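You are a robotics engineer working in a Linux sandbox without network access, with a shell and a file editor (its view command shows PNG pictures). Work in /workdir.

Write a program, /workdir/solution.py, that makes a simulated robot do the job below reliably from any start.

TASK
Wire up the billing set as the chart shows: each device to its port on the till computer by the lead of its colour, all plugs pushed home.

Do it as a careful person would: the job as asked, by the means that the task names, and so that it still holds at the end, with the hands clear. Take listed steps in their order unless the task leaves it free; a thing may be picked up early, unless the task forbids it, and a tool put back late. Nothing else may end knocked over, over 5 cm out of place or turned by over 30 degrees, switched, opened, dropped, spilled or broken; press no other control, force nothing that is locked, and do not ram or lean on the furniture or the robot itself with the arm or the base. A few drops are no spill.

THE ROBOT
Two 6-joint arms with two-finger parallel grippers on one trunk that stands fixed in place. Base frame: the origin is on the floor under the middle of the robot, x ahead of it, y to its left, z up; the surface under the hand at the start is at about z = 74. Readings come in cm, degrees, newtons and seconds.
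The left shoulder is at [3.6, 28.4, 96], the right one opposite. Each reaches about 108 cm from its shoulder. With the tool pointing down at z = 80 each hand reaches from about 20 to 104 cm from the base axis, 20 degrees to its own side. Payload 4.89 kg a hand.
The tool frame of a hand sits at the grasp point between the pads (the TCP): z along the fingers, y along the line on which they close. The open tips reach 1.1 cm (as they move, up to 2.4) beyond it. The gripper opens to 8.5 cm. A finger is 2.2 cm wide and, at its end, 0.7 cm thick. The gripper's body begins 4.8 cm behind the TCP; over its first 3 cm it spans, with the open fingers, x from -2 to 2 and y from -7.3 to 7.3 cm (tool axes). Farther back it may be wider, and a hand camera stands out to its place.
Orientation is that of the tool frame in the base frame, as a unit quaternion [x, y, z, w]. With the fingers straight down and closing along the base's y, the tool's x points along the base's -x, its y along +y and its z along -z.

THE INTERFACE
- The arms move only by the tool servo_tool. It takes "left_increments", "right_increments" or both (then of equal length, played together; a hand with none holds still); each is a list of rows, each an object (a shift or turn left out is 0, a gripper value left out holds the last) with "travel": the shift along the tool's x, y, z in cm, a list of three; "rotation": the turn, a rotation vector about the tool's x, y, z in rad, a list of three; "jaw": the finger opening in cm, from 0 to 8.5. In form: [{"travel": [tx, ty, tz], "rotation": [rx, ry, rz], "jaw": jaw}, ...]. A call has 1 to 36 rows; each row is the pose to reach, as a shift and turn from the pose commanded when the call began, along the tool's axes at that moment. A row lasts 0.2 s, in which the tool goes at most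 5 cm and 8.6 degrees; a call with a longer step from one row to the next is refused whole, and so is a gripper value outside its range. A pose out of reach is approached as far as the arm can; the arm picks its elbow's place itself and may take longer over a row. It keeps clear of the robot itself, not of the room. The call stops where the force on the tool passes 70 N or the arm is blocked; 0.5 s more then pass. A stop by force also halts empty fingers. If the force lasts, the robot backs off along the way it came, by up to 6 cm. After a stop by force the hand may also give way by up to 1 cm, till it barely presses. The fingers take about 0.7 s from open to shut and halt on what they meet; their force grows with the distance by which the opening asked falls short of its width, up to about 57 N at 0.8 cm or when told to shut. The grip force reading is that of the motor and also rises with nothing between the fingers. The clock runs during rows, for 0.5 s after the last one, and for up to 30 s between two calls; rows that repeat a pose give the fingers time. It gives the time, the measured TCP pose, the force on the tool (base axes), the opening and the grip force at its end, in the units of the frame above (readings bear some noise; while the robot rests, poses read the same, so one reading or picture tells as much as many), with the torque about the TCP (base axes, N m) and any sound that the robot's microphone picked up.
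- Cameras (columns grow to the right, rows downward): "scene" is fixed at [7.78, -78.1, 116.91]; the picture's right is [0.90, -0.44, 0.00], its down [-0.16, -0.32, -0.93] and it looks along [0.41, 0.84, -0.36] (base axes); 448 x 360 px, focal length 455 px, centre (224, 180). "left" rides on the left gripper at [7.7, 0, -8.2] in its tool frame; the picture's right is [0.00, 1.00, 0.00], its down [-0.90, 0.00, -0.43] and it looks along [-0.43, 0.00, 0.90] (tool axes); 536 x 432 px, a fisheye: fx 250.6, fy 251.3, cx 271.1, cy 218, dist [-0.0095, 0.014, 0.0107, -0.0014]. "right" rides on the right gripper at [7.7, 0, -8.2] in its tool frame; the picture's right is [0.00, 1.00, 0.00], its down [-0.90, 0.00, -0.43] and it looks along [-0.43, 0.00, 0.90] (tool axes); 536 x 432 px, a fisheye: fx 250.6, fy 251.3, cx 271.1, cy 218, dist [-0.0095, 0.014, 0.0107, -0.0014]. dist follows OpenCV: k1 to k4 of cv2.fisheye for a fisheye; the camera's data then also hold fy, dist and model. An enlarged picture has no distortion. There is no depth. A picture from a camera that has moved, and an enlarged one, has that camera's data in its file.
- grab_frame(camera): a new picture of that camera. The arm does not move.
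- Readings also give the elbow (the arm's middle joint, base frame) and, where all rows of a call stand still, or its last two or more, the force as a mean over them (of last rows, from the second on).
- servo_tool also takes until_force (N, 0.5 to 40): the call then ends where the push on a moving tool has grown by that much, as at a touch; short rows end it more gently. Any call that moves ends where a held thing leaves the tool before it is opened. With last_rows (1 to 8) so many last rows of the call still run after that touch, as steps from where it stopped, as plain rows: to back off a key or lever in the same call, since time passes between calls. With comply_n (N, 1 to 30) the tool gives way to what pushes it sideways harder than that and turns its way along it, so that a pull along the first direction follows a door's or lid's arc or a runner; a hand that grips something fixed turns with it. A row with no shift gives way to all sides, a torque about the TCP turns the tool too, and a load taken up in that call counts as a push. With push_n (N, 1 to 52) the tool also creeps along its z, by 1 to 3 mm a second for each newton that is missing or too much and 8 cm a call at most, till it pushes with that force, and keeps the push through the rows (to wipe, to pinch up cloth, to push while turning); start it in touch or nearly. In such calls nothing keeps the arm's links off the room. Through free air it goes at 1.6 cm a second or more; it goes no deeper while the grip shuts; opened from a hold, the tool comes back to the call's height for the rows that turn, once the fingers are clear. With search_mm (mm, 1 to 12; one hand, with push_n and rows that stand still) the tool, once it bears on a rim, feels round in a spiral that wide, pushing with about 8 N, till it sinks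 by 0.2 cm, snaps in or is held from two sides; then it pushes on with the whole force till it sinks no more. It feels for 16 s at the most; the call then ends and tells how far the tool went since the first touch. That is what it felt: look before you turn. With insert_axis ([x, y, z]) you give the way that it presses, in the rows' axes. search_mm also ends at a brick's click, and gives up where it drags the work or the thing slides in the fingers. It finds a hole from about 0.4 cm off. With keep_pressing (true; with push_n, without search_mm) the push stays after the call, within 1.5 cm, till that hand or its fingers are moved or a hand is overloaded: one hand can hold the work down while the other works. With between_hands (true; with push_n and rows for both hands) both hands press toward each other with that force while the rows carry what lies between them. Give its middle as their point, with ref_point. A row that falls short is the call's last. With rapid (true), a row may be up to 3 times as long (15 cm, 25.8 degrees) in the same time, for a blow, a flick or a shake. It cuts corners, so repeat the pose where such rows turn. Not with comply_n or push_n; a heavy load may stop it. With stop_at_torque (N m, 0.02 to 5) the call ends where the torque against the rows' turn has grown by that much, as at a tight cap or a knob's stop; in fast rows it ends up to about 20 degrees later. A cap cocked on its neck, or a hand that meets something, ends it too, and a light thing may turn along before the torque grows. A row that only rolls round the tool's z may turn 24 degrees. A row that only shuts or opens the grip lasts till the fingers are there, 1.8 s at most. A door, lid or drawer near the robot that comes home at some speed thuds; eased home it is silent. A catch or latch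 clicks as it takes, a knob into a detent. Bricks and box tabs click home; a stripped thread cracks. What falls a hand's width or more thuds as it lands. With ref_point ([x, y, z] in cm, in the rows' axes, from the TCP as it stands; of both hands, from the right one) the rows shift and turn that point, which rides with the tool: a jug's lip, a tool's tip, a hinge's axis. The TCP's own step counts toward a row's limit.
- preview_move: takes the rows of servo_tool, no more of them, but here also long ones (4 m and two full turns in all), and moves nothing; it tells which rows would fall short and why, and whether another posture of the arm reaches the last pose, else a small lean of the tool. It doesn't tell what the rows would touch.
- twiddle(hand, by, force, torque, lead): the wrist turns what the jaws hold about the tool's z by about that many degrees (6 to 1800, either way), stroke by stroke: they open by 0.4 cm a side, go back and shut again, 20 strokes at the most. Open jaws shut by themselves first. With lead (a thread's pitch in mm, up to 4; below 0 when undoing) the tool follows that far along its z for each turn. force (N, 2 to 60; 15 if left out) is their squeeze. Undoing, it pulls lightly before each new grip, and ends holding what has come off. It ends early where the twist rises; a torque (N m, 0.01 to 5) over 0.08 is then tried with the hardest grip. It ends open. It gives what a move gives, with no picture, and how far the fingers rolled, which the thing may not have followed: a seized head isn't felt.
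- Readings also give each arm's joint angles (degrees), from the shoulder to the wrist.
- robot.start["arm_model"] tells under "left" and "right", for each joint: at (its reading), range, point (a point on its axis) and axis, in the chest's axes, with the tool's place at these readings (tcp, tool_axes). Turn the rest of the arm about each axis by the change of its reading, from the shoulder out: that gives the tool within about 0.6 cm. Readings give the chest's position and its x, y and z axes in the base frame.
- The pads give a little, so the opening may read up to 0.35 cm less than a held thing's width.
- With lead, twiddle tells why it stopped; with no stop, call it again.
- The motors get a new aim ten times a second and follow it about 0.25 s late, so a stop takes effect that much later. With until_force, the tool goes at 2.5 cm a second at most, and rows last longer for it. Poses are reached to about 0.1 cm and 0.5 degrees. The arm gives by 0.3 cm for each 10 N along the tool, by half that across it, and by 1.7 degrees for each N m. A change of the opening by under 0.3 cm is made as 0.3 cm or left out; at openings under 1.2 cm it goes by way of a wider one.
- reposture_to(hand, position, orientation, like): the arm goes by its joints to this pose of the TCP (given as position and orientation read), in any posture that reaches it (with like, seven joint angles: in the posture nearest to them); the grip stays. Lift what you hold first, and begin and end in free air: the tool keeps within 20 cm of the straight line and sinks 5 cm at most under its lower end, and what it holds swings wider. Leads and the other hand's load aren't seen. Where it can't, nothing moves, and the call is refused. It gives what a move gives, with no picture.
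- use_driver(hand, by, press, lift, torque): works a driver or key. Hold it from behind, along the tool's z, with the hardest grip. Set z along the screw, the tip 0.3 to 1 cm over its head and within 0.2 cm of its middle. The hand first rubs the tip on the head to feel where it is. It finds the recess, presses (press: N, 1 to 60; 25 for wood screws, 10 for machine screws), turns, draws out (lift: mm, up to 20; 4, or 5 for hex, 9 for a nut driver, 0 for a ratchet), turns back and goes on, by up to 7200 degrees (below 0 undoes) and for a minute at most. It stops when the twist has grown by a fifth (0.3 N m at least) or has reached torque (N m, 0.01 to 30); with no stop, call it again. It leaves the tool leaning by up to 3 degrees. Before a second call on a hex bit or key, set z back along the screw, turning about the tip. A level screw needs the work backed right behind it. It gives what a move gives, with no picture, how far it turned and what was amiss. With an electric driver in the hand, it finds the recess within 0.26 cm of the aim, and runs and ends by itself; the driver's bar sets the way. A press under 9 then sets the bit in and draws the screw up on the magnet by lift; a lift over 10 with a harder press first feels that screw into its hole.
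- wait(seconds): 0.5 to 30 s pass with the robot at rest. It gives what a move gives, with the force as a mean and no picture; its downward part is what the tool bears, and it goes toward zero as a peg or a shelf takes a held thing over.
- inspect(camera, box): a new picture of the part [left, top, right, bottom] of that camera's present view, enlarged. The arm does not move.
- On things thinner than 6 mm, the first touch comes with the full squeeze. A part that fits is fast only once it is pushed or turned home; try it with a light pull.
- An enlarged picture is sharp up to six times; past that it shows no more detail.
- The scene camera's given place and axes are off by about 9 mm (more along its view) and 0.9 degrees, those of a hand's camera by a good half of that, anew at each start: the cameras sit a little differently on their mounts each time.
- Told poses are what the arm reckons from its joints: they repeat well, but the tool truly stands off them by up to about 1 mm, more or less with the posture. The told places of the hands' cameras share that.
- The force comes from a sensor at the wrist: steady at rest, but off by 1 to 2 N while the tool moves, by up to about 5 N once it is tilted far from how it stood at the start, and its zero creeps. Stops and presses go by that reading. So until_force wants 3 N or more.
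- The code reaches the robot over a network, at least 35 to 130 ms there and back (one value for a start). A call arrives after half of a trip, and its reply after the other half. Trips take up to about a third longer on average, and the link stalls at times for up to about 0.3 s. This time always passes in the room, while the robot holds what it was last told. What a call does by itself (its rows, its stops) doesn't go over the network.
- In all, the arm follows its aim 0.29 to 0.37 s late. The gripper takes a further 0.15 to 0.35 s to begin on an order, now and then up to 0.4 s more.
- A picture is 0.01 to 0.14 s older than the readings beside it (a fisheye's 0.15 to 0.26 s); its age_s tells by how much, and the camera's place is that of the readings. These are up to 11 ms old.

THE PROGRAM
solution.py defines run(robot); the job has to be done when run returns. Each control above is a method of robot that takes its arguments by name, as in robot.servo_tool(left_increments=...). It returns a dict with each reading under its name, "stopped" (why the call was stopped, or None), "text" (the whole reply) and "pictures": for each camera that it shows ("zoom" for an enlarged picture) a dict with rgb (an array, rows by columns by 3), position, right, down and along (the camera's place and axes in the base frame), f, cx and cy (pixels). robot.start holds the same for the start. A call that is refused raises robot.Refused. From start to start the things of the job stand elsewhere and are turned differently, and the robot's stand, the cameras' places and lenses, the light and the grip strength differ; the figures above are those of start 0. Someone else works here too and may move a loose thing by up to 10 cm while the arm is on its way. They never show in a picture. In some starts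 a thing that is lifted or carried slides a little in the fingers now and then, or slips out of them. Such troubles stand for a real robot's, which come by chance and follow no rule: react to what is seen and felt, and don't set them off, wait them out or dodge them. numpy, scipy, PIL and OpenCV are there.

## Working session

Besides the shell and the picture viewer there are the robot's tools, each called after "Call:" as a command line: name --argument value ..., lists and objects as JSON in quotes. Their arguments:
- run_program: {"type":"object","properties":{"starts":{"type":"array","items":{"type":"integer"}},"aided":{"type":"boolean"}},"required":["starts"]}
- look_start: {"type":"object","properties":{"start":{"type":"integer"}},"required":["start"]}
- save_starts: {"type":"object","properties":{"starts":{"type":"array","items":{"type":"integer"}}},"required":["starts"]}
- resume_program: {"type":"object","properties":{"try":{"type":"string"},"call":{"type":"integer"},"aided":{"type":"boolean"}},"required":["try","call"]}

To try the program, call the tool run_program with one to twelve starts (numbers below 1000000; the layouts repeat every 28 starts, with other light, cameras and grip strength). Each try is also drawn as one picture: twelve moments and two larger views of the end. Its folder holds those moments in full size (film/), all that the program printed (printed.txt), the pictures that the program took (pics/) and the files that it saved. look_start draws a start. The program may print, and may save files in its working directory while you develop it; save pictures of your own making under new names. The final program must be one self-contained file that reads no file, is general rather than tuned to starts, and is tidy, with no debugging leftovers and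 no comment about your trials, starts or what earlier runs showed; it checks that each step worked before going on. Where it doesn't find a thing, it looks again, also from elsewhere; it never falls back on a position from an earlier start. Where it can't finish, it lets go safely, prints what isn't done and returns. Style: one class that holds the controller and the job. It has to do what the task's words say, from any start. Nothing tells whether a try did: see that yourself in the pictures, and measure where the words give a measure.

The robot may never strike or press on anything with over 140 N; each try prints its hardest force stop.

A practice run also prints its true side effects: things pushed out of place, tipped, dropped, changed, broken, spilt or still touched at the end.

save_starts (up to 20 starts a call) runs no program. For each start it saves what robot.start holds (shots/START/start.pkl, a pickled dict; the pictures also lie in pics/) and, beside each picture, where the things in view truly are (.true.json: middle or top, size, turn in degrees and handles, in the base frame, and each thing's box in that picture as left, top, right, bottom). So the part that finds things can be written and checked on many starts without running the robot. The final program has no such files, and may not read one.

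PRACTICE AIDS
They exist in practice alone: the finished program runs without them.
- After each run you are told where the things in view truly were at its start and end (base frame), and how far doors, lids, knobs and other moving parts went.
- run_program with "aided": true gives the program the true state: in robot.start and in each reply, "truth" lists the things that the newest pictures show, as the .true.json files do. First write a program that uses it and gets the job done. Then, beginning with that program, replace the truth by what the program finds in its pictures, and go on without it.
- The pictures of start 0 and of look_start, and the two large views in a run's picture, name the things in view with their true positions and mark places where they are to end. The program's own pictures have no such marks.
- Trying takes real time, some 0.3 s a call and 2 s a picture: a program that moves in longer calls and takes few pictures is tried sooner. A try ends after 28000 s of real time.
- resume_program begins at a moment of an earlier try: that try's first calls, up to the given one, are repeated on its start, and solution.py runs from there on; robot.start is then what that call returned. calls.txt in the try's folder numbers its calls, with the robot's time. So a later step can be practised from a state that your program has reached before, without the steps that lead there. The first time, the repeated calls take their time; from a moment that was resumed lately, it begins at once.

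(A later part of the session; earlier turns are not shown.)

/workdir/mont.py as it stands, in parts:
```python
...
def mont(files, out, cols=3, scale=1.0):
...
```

```bash
cd /workdir; ls; cat lib.py; cat mk.sh; cat mont.py
```

```text
ba.npy
ba2.npy
e1.py
e2.py
e3.py
e4.py
e5.py
e6.py
e7.py
he_0.npy
he_16.npy
lab1.py
lib.py
meas.py
meas2.py
meas3.py
meas4.py
meas5.py
mk.sh
mont.py
pics
runs
shots
solution.py
start0
view
import numpy as np, cv2, pickle, json
from scipy.spatial.transform import Rotation as Rot

def tool_R(yaw=0.0, tilt=0.0, roll=0.0):
    """fingers down, camera on robot side; tilt>0: fingers point forward"""
    D=np.array([[-1,0,0],[0,1,0],[0,0,-1.0]])
    return Rot.from_euler('z',yaw,degrees=True).as_matrix()@Rot.from_euler('x',roll,degrees=True).as_matrix()@Rot.from_euler('y',-tilt,degrees=True).as_matrix()@D

class X:
    def __init__(s,robot):
        s.r=robot; s.last=robot.start; s.n=0; s.log=[]
    def pose(s,h):
        return np.array(s.last[h+'_position'],float), Rot.from_quat(s.last[h+'_orientation']).as_matrix()
    def go(s,h,p=None,R=None,jaw=None,step=4.0,ang=8.0,hold=0,**kw):
        p0,R0=s.pose(h)
        p=p0 if p is None else np.array(p,float); R=R0 if R is None else R
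        while True:
            p0,R0=s.pose(h)
            t=R0.T@(p-p0); rv=Rot.from_matrix(R0.T@R).as_rotvec()
            n=max(1,int(np.ceil(max(np.linalg.norm(t)/step,np.degrees(np.linalg.norm(rv))/ang))))
            m=min(n,36-hold)
            rows=[dict(travel=list(t*k/n),rotation=list(rv*k/n)) for k in range(1,m+1)]
            if jaw is not None:
                for r in rows: r['jaw']=jaw
            rows+= [rows[-1]]*hold
            s.last=s.r.servo_tool(**{h+'_increments':rows},**kw)
            if m==n or s.last['stopped']: break
        s.show(h)
        return s.last
    def show(s,h,tag=''):
        L=s.last
        print(tag,h,L['clock'],L[h+'_position'],'F',L[h+'_contact_force'],'T',L[h+'_wrist_torque'],'w',L[h+'_width'],L[h+'_grip_force'],L['stopped'],list(L['pictures']))
    def keep(s,res,name):
        pickle.dump(res,open(f'{s.n:03d}_{name}.pkl','wb')); s.n+=1
        return res

def project(c,P):
    d=np.atleast_2d(np.asarray(P,float))-np.asarray(c['position'])
    x=d@np.asarray(c['right']); y=d@np.asarray(c['down']); z=d@np.asarray(c['along'])
    if c.get('model')=='fisheye':
        r=np.hypot(x,y)+1e-12; th=np.arctan2(r,z); k=c['dist']
        td=th*(1+k[0]*th**2+k[1]*th**4+k[2]*th**6+k[3]*th**8)
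        return np.stack([c['cx']+c['f']*td*x/r,c['cy']+c['fy']*td*y/r],1)
    return np.stack([c['cx']+c['f']*x/z,c['cy']+c['f']*y/z],1)
def rays(c,uv):
    uv=np.atleast_2d(np.asarray(uv,float))
    x=(uv[:,0]-c['cx'])/c['f']; y=(uv[:,1]-c['cy'])/c.get('fy',c['f'])
    if c.get('model')=='fisheye':
        td=np.hypot(x,y)+1e-12; th=td.copy(); k=c['dist']
        for _ in range(8): th=td/(1+k[0]*th**2+k[1]*th**4+k[2]*th**6+k[3]*th**8)
        s=np.sin(th)/td; v=np.stack([x*s,y*s,np.cos(th)],1)
    else:
        v=np.stack([x,y,np.ones_like(x)],1); v/=np.linalg.norm(v,axis=1)[:,None]
    return v@np.array([c['right'],c['down'],c['along']])
def zoom_at(x,h,P,half,name='z'):
    p,R=x.pose(h)
    c=dict(x.r.start['pictures'][h]); p0=np.array(x.r.start[h+'_position']); R0=Rot.from_quat(x.r.start[h+'_orientation']).as_matrix()
    c['position']=p+R@R0.T@(c['position']-p0)
    for k in('right','down','along'): c[k]=R@R0.T@c[k]
    u,v=project(c,P)[0]; u=np.clip(u,half,536-half); v=np.clip(v,half,432-half)
    r=x.r.inspect(camera=h,box=[int(u-half),int(v-half),int(u+half),int(v+half)])
    r['pose']=(p,R); r['hand']=h
    return x.keep(r,name)

class Y(X):
    """tracks the commanded pose"""
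    def __init__(s,robot):
        super().__init__(robot); s.cmd={h:s.pose(h) for h in('left','right')}
    def go(s,h,p=None,R=None,jaw=None,step=4.0,ang=8.0,hold=0,**kw):
        p0,R0=s.cmd[h]
        p=p0 if p is None else np.array(p,float); R=R0 if R is None else R
        t=R0.T@(p-p0); rv=Rot.from_matrix(R0.T@R).as_rotvec()
        n=max(1,int(np.ceil(max(np.linalg.norm(t)/step,np.degrees(np.linalg.norm(rv))/ang))))
        rows=[dict(travel=list(t*k/n),rotation=list(rv*k/n)) for k in range(1,n+1)]
        if jaw is not None:
            for r in rows: r['jaw']=jaw
        rows+= [rows[-1]]*hold
        s.last=s.r.servo_tool(**{h+'_increments':rows},**kw)
        s.cmd[h]=s.pose(h) if s.last['stopped'] or 'push_n' in kw else (p,R)
        s.show(h,str(np.round(p,2)))
        for l in s.last['text'].split('\n'):
            if not l.startswith(('left','right','clock','chest')): print('   >>',l)
        return s.last
    def plugs(s,h,col):
        r=s.r.grab_frame(camera='scene')
        P=[t for t in r['truth'] if t['name']==col+' plug']; print([(t['centre'],t['yaw'],t['tilt']) for t in P])
        return P
DIM={'red':(1.7,1.1,.9),'blue':(1.7,1.1,.9),'green':(2.0,1.2,.9),'yellow':(1.6,1.4,1.3),'white':(1.3,1.3,.9)}
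def both(x,poses,jaw=None,hold=1):
    n=1; D={}
    for h,(p,R) in poses.items():
        p0,R0=x.cmd[h]; t=R0.T@(np.array(p,float)-p0); rv=Rot.from_matrix(R0.T@R).as_rotvec(); D[h]=(t,rv)
        n=max(n,int(np.ceil(max(np.linalg.norm(t)/4,np.degrees(np.linalg.norm(rv))/8))))
    kw={}
    for h,(t,rv) in D.items():
        rows=[dict(travel=list(t*k/n),rotation=list(rv*k/n)) for k in range(1,n+1)]
        if jaw is not None:
            for r in rows: r['jaw']=jaw
        kw[h+'_increments']=rows+[rows[-1]]*hold
        x.cmd[h]=(np.array(poses[h][0],float),poses[h][1])
    x.last=x.r.servo_tool(**kw)
    for h in poses:
        if np.linalg.norm(x.pose(h)[0]-poses[h][0])>.3 or x.last['stopped']: x.show(h,'SHORT')
#!/bin/bash
cat lib.py $1 > solution.py
import sys, cv2, numpy as np
def mont(files, out, cols=3, scale=1.0):
    ims=[cv2.imread(f) if isinstance(f,str) else f for f in files]
    ims=[cv2.resize(i,None,fx=scale,fy=scale,interpolation=cv2.INTER_CUBIC if scale>1 else cv2.INTER_AREA) for i in ims]
    h=max(i.shape[0] for i in ims); w=max(i.shape[1] for i in ims)
    rows=(len(ims)+cols-1)//cols
    M=np.zeros((rows*h,cols*w,3),np.uint8)
    for k,i in enumerate(ims):
        M[(k//cols)*h:(k//cols)*h+i.shape[0],(k%cols)*w:(k%cols)*w+i.shape[1]]=i
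    cv2.imwrite(out,M)
if __name__=='__main__':
    mont(sys.argv[4:],sys.argv[1],int(sys.argv[2]),float(sys.argv[3]))
```

```bash
cd /workdir; cat e4.py; cat e6.py; cat lab1.py; cat meas3.py; ls runs runs/009_start1 shots/0
```

```text
def one(x,h,col,S,dy=0,dz=0):
    P=x.plugs(h,col); t=max(P,key=lambda t:t['centre'][1]*(1 if h=='left' else -1))
    w,th,tl=DIM[col]
    yaw=(t['yaw']+90+180)%360-180; u=np.array([np.cos(np.radians(yaw)),np.sin(np.radians(yaw)),0])
    C=np.array(t['centre'])-u*(tl-.9)/2; C[2]=74+th/2
    R=tool_R(yaw,10); tip=C-u*.2; tip[2]=74.35; G=tip-R[:,2]*2.43
    x.go(h,G+[0,0,5],R,jaw=w+1.4)
    zoom_at(x,h,C,60,'pre')
    x.go(h,G,R,step=2)
    x.go(h,jaw=0,hold=3)
    p,Rm=x.pose(h); rel=Rm.T@(C+u*1.4-p)
    zoom_at(x,h,C,50,'grip')
    x.go(h,G+[0,0,8],R)
    R=tool_R(0,10); E=np.array(S)-R@rel+[0,dy,dz]
    x.go(h,E+[-6,0,6],R)
    x.go(h,E+[-tl-3,0,0],R)
    zoom_at(x,h,np.array(S)-[3,0,0],50,'hold')
    x.go(h,E+[-tl-.5,0,0],R,hold=1)
    zoom_at(x,h,np.array(S)-[1.5,0,0],50,'near')
    for d in np.arange(-tl,1.1,.2):
        x.go(h,E+[d,0,0],R,hold=2)
        if abs(x.last[h+'_contact_force'][0])>40: break
    zoom_at(x,h,np.array(S)-[1,0,0],50,'in')
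    x.go(h,E+[0,0,0],R,hold=2)
    x.go(h,E+[-.2,0,0],R,hold=2)
    x.go(h,E+[0,0,0],R,jaw=w+1,hold=2)
    x.go(h,E+[-1,0,8],R)
    zoom_at(x,h,np.array(S)-[1,0,0],50,'done')
    x.plugs(h,col)
def run(robot):
    x=Y(robot)
    x.go('left',[36,35,100],tool_R())
    x.go('right',[36,-20,95],tool_R())
    one(x,'right','red',[51.37,8.17,76.13])
    x.go('right',[36,-35,95],tool_R())
    one(x,'left','green',[51.37,-3.83,76.13])
def run(robot):
    x=Y(robot)
    both(x,{'left':([40,14,97],tool_R(0,30)),'right':([40,-14,97],tool_R(0,30))})
    for h,s in(('left',1),('right',-1)): zoom_at(x,h,[55,s*14,77],150,'first')
    ym=np.mean([t['centre'][1] for t in x.r.grab_frame(camera='scene')['truth'] if 'plug' in t['name']])
    both(x,{'left':([44,ym+17,95],tool_R()),'right':([44,ym-17,95],tool_R())})
    for h,s in(('left',1),('right',-1)):
        zoom_at(x,h,[41,ym+s*17,74],150,'survey')
        r=x.r.grab_frame(camera=h); r['pose']=x.pose(h); x.keep(r,'fish')
import cv2,glob,pickle,numpy as np,time,sys
from lib import project,rays
LABEL_Z=77.7; LW,LH=3.35,.97
COLS=['red','blue','white','green','yellow']
def sample(img,uv):
    sh=uv.shape[:-1]; uv=uv.reshape(-1,sh[-1],2).astype(np.float32)
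    return cv2.remap(img,uv[...,0],uv[...,1],cv2.INTER_LINEAR,borderMode=cv2.BORDER_CONSTANT,borderValue=(np.nan,)*4).reshape(sh+img.shape[2:])
def proj(c,P): return project(c,P.reshape(-1,3)).reshape(P.shape[:-1]+(2,))
def parts(c,xs,ys):
    img=c['rgb'].astype(np.float32); step=abs(ys[1]-ys[0])
    X,Y=np.meshgrid(xs,ys,indexing='ij')
    def band(zs): return np.mean([sample(img,proj(c,np.stack([X,Y,np.full_like(X,LABEL_Z+z)],-1))) for z in zs],0)
    def box(a,w): return cv2.filter2D(a,-1,np.ones((1,int(round(w/step))|1),np.float32)/(int(round(w/step))|1),borderType=cv2.BORDER_REPLICATE)
    def sh(a,d): return np.roll(a,int(round(d/step)),1)
    up,dn=band([.15,.35]),band([-.15,-.35]); mid=(up+dn)/2
    inside=[sh(box(mid,1.0),d) for d in(-1.1,0,1.1)]+[box(up,3.1),box(dn,3.1)]
    ring=[box(band([.75]),3.1),box(band([-.75,-.9]),3.1),sh(box(mid,.3),2),sh(box(mid,.3),-2)]
    return np.array(inside),np.array(ring)
if __name__=='__main__':
    OFF={1:(0,0),2:(5,5),3:(0,-5),4:(5,5),5:(0,-10),6:(0,0),7:(0,0),8:(5,-5),9:(0,0),10:(0,10),11:(10,10),13:(10,5)}
    np.set_printoptions(precision=2,suppress=True,linewidth=200)
    for s,(dx,dy) in OFF.items():
        for f in sorted(glob.glob(f'runs/009_start{s}/*first.pkl')):
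            c=pickle.load(open(f,'rb'))['pictures']['zoom']; o=''
            for j,k in enumerate(COLS):
                xs=np.arange(-3.5,2,.2)+51.4+dx; ys=np.arange(-3,3,.1)+.2+dy+8-4*j
                I,G=parts(c,xs,ys); sc=np.nan_to_num(I.max(-1).min(0)-G.max(-1).max(0),nan=-99); sc[:,:20]=-99; sc[:,-20:]=-99
                i=np.unravel_index(sc.argmax(),sc.shape)
                if sc[i]>3: o+=f' {k[0]}{np.round(I[:,i[0],i[1]].mean(0)).astype(int)}/{G[:,i[0],i[1]].max():.0f}'
            print(s,o)
from meas import *
COL={2:'red',1:'blue',0:'white',-1:'green',-2:'yellow'}
def sig(rgb,col):
    f=rgb.astype(np.float32); r,g,b=f[...,0],f[...,1],f[...,2]
    return {'red':r-(g+b)/2,'blue':b-(r+g)/2,'green':g-(r+b)/2,'yellow':(r+g)/2-b,'white':f.min(2)}[col]
def quad(G,q,rng,mode='edge'):
    for it in range(3):
        L=[]
        for a in range(4):
            A,B=q[a],q[(a+1)%4]; t=(B-A)/np.linalg.norm(B-A); n=np.array([-t[1],t[0]])
            if n@(q.mean(0)-A)<0: n=-n
            ts=np.linspace(.15,.85,15); o=np.arange(-rng,rng,.1)
            P=A+ts[:,None]*(B-A); S=P[:,None]+o[None,:,None]*n
            pr=map_coordinates(G,[S[...,1],S[...,0]],order=3)
            if mode=='edge':
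                g=np.gradient(pr,axis=1); k=(g>.6*g.max(1,keepdims=True)).argmax(1)
                for i in range(len(k)):
                    while k[i]<len(o)-1 and g[i,k[i]+1]>g[i,k[i]]: k[i]+=1
            else: k=pr.argmax(1)
            e=P+o[k][:,None]*n
            l=cv2.fitLine(e.astype(np.float32),cv2.DIST_HUBER,0,.01,.01).ravel()
            L.append(np.cross([l[2],l[3],1],[l[2]+l[0],l[3]+l[1],1]))
        q=np.array([np.cross(L[a-1],L[a]) for a in range(4)]); q=q[:,:2]/q[:,2:]
    return q
def Q(x,y,z,yaw,dy,w,h):
    Y=dy+np.array([1,-1,-1,1])*w/2; Z=z+np.array([1,1,-1,-1])*h/2
    return np.stack([x-np.sin(yaw)*Y,y+np.cos(yaw)*Y,Z],1)
R5=[pickle.load(open(f,'rb')) for f in sorted(glob.glob('runs/005_start0/*till.pkl'))]
obs=[]
for i in list(range(7))+list(range(16,23)):
    r=R[i]; h=0 if i<7 else 1
    p=np.load(f'he_{h*16}.npy'); c=cam(r,p[:6]); x,y,z,yaw,pitch,w,hh=p[6:]
    for j in range(-2,3):
        if i==2 and j==2: continue
        obs.append((r,h,j,quad(gaussian_filter(sig(c['rgb'],COL[j]),.5),project(c,Q(x,y,z,yaw,j*pitch,w,hh)),3.5)))
W=300
def res(p,obs):
    x,y,z,yaw,pitch,w,h=p[12:19]
    return np.concatenate([((project(cam(r,p[6*k:6*k+6]),Q(x,y,z,yaw,j*pitch,w,h))-q)*430/r['pictures']['zoom']['f']).ravel() for r,k,j,q in obs]+[p[:3]*W,p[6:9]*W])
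s=least_squares(res,np.r_[np.zeros(12),52,.7,77.3,0,4.2,3.4,.9],loss='soft_l1',f_scale=.5,args=(obs,))
print(s.x,np.median(abs(s.fun)),s.fun.std())
for r,j in zip(R5[1:],(1,0,-1,-2)):
    if j in(1,-2): continue
    W=1
    c=cam(r,s.x[:6]); x,y,z,yaw,pitch,w,hh=s.x[12:]
    q0=project(c,Q(x,y,z,yaw,j*pitch,w,hh))
    q=quad(gaussian_filter(sig(c['rgb'],COL[j]),1),q0,25); print((q-q0).ravel())
    obs+= [(r,0,j,q)]*3
s=least_squares(res,s.x,loss='soft_l1',f_scale=.5,args=(obs,))
print(s.x,np.median(abs(s.fun)),s.fun.std()); np.save('ba.npy',s.x)
print(np.round(s.fun[:69*8].reshape(-1,4,2).mean(1)[::5].T,2))
ims=[]
for r,j in zip(R5,(2,1,0,-1,-2)):
    c=cam(r,s.x[:6]); y=s.x[13]+j*s.x[16]
    im=rect(c,s.x[12],y+2,y-2,78.5,73.8,100); ims.append(im[...,::-1])
    g=im.min(2).astype(float)
    col=g[:,190:210].mean(1); row=g[235:255].mean(0)
    from scipy.signal import find_peaks
    pk=find_peaks(col[170:330],prominence=20)[0]+170; print(COL[j],'rim z',78.5-pk/100, 'y',2-find_peaks(g[int(pk.mean())-5:int(pk.mean())+5].mean(0),prominence=20)[0]/100)
cv2.imwrite('view/a.png',np.hstack(ims))
runs:
002_start1
004_start0
005_start0
006_start0
007_start0
008_start0
009_start1
009_start10
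009_start11
009_start13
009_start2
009_start3
009_start4
009_start5
009_start6
009_start7
009_start8
009_start9
010_start5

runs/009_start1:
000_first.pkl
001_first.pkl
calls.txt
film
film.png
pics
printed.txt
solution.py

shots/0:
pics
start.pkl
```

View /workdir/start0/pics/000_scene.png

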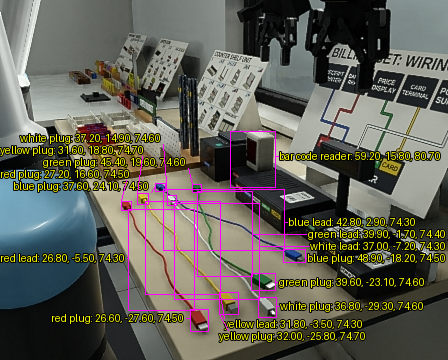

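```bash
cd /workdir; ls shots/0/pics runs/009_start1/pics; python3 -c "
import json
for t in json.load(open('shots/0/pics/000_scene.true.json')): print(t)
"; python3 - <<'E'
import pickle,glob,cv2
from mont import mont
ims=[]
for s in (1,2,3,5,8,11):
    for f in sorted(glob.glob(f'runs/009_start{s}/*first.pkl')):
        ims.append(pickle.load(open(f,'rb'))['pictures']['zoom']['rgb'][::-1,::-1,::-1].copy())
mont(ims,'view/a.png',4,.8)
E
```

```text
runs/009_start1/pics:
000_left.json
000_left.png
000_right.json
000_right.png
000_scene.json
000_scene.png
002_zoom.json
002_zoom.png
003_zoom.json
003_zoom.png
004_scene.json
004_scene.png

shots/0/pics:
000_left.json
000_left.png
000_left.true.json
000_right.json
000_right.png
000_right.true.json
000_scene.json
000_scene.png
000_scene.true.json
time_s
things
```

View /workdir/view/a.png

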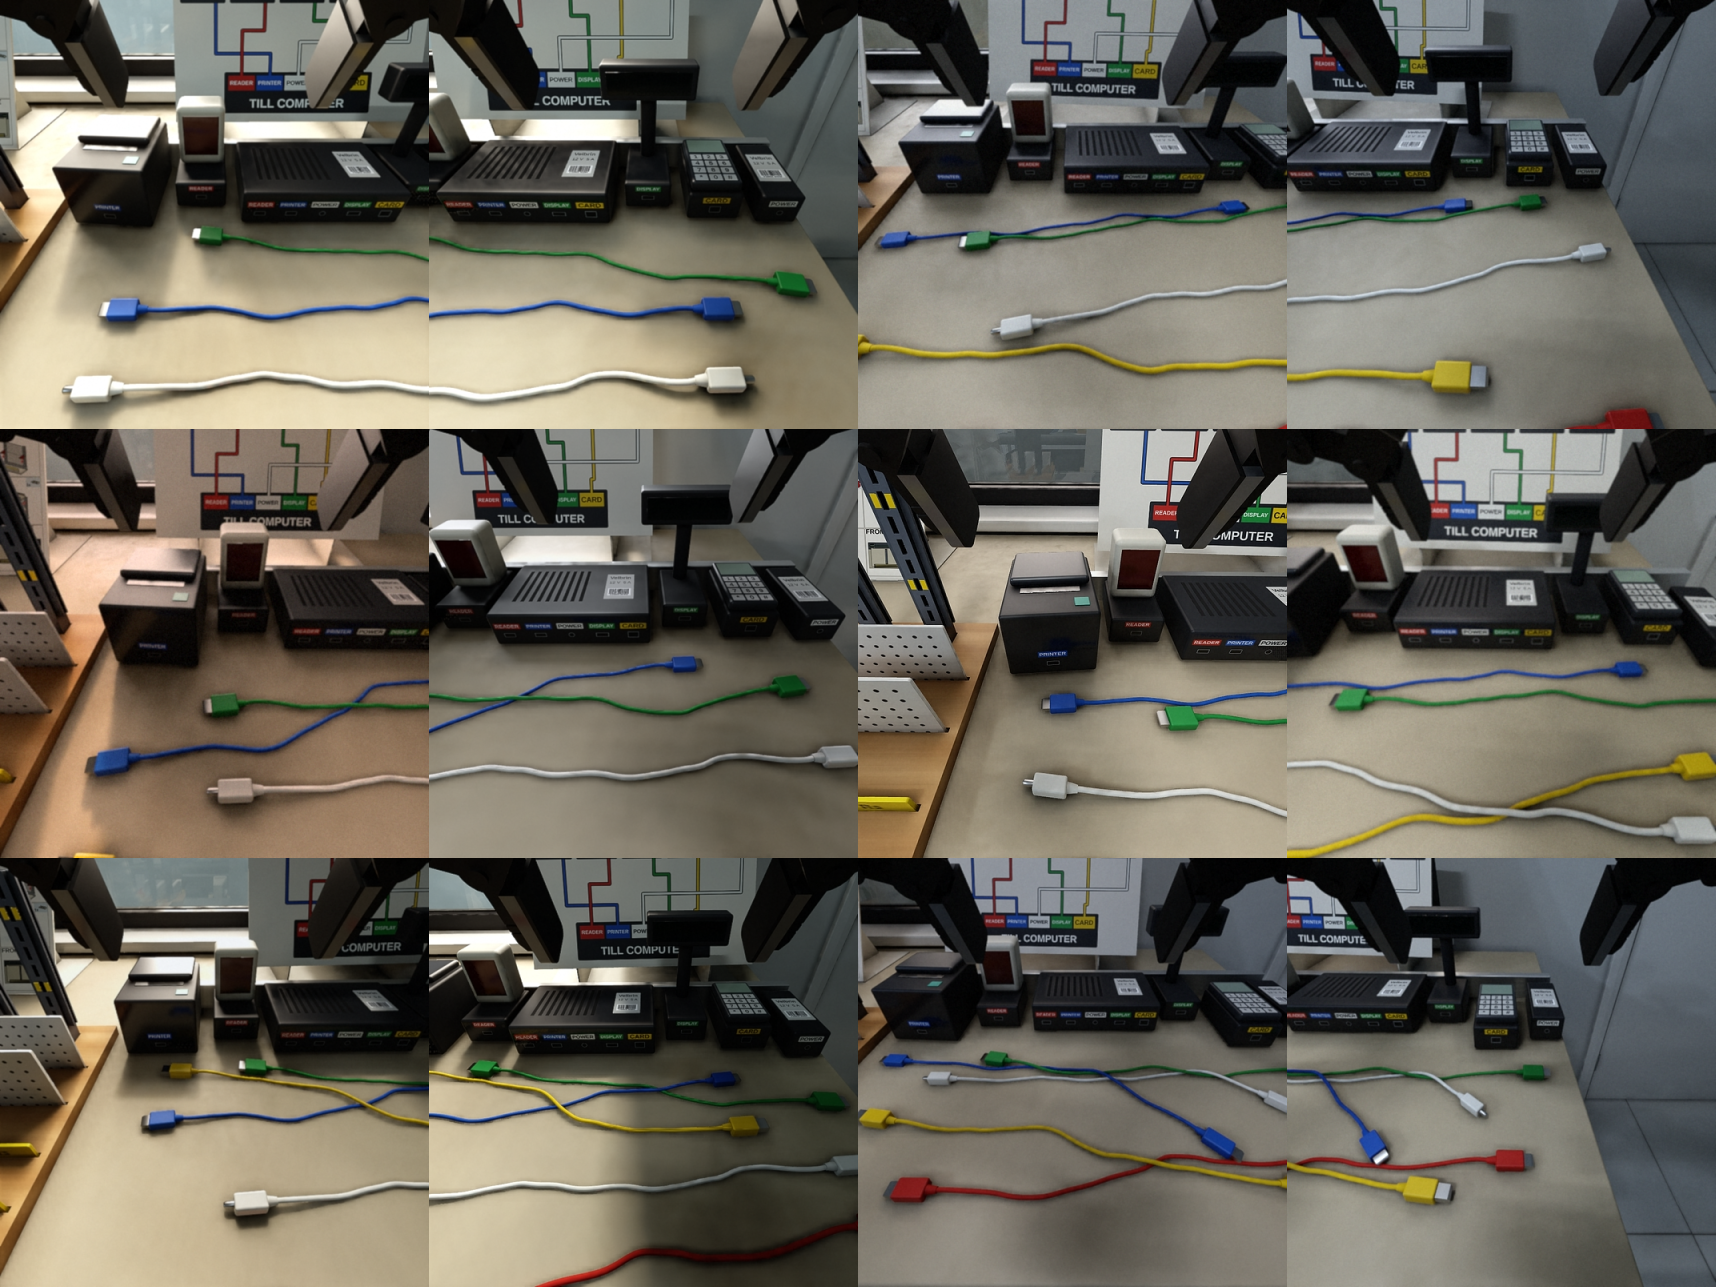

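```bash
cd /workdir; ls runs/007_start0/*.pkl; python3 - <<'E'
import pickle,glob,cv2
from mont import mont
ims=[]
for f in sorted(glob.glob(f'runs/007_start0/*.pkl')):
    ims.append(pickle.load(open(f,'rb'))['pictures']['zoom']['rgb'][::-1,::-1,::-1].copy())
mont(ims,'view/a.png',4,.8)
r=pickle.load(open(f,'rb')); print({k:(v if k not in('pictures','truth') else '') for k,v in r.items()}); print({k:v for k,v in r['pictures']['zoom'].items() if k!='rgb'})
r=pickle.load(open('shots/0/start.pkl','rb')); print(r.keys()); print({k:v for k,v in r['pictures']['left'].items() if k!='rgb'})
import json
for t in json.load(open('shots/0/pics/000_scene.true.json'))['things'][:6]: print(t)
E
```

```text
runs/007_start0/000_pre.pkl
runs/007_start0/001_grip.pkl
runs/007_start0/002_hold.pkl
runs/007_start0/003_near.pkl
runs/007_start0/004_in.pkl
runs/007_start0/005_done.pkl
runs/007_start0/006_pre.pkl
runs/007_start0/007_grip.pkl
runs/007_start0/008_hold.pkl
runs/007_start0/009_near.pkl
runs/007_start0/010_in.pkl
runs/007_start0/011_done.pkl
{'stopped': None, 'text': '5.18 times; it has an f, cx and cy of its own', '5.18 times; it has an f, cx and cy of its own': '', 'truth': '', 'pictures': '', 'pose': (array([48.28, -3.78, 86.3 ]), array([[-0.98450636,  0.00164039,  0.17534121],
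       [ 0.00234455,  0.99999   ,  0.0038089 ],
       [-0.1753332 ,  0.00416098, -0.98450036]])), 'hand': 'left'}
{'position': array([39.28, -3.77, 92.93]), 'right': array([0.003 , 1.    , 0.0027]), 'down': array([ 0.814 , -0.004 ,  0.5808]), 'along': array([ 5.808e-01,  5.000e-04, -8.141e-01]), 'f': 1299.2, 'cx': 273.8, 'cy': 322.6, 'age_s': 0.225}
dict_keys(['stopped', 'text', 'clock', 'left_position', 'left_orientation', 'left_contact_force', 'left_wrist_torque', 'left_width', 'left_grip_force', 'left_joint angles', 'left_elbow', 'right_position', 'right_orientation', 'right_contact_force', 'right_wrist_torque', 'right_width', 'right_grip_force', 'right_joint angles', 'right_elbow', 'chest position', 'chest axes', 'pictures', 'arm_model'])
{'position': array([ 58.  ,  18.07, 112.72]), 'right': array([ 7.e-04,  1.e+00, -1.e-03]), 'down': array([ 9.034e-01, -3.000e-04,  4.289e-01]), 'along': array([ 0.4289, -0.0012, -0.9034]), 'f': 250.6, 'cx': 271.1, 'cy': 218.0, 'fy': 251.3, 'dist': array([-0.0095,  0.014 ,  0.0107, -0.0014]), 'model': 'fisheye', 'age_s': 0.231}
{'name': 'blue lead', 'centre': [42.8, 2.9, 74.3], 'corners': [[37.7, 22.0, 74.5], [48.4, -16.2, 74.5], [48.4, -16.2, 74.5], [37.7, 22.0, 74.5]], 'top_z': 74.5, 'box': [163, 189, 284, 250]}
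{'name': 'blue plug', 'centre': [37.6, 24.1, 74.5], 'size': [1.7, 1.1, 4.6], 'yaw': 5.0, 'tilt': 90, 'foot_top_z': [74.0, 75.1], 'box': [155, 183, 165, 191]}
{'name': 'blue plug', 'centre': [48.9, -18.2, 74.5], 'size': [1.7, 1.1, 4.6], 'yaw': -166.0, 'tilt': 90, 'foot_top_z': [74.0, 75.1], 'box': [283, 249, 305, 262]}
{'name': 'red lead', 'centre': [26.8, -5.5, 74.3], 'corners': [[27.2, 14.5, 74.5], [26.6, -25.5, 74.5], [26.6, -25.5, 74.5], [27.2, 14.5, 74.5]], 'top_z': 74.5, 'box': [128, 209, 194, 310]}
{'name': 'red plug', 'centre': [27.2, 16.6, 74.5], 'size': [1.7, 1.1, 4.6], 'yaw': -1.0, 'tilt': 90, 'foot_top_z': [74.0, 75.1], 'box': [121, 201, 131, 210]}
{'name': 'red plug', 'centre': [26.6, -27.6, 74.5], 'size': [1.7, 1.1, 4.6], 'yaw': 179.0, 'tilt': 90, 'foot_top_z': [74.0, 75.1], 'box': [190, 309, 208, 331]}
```

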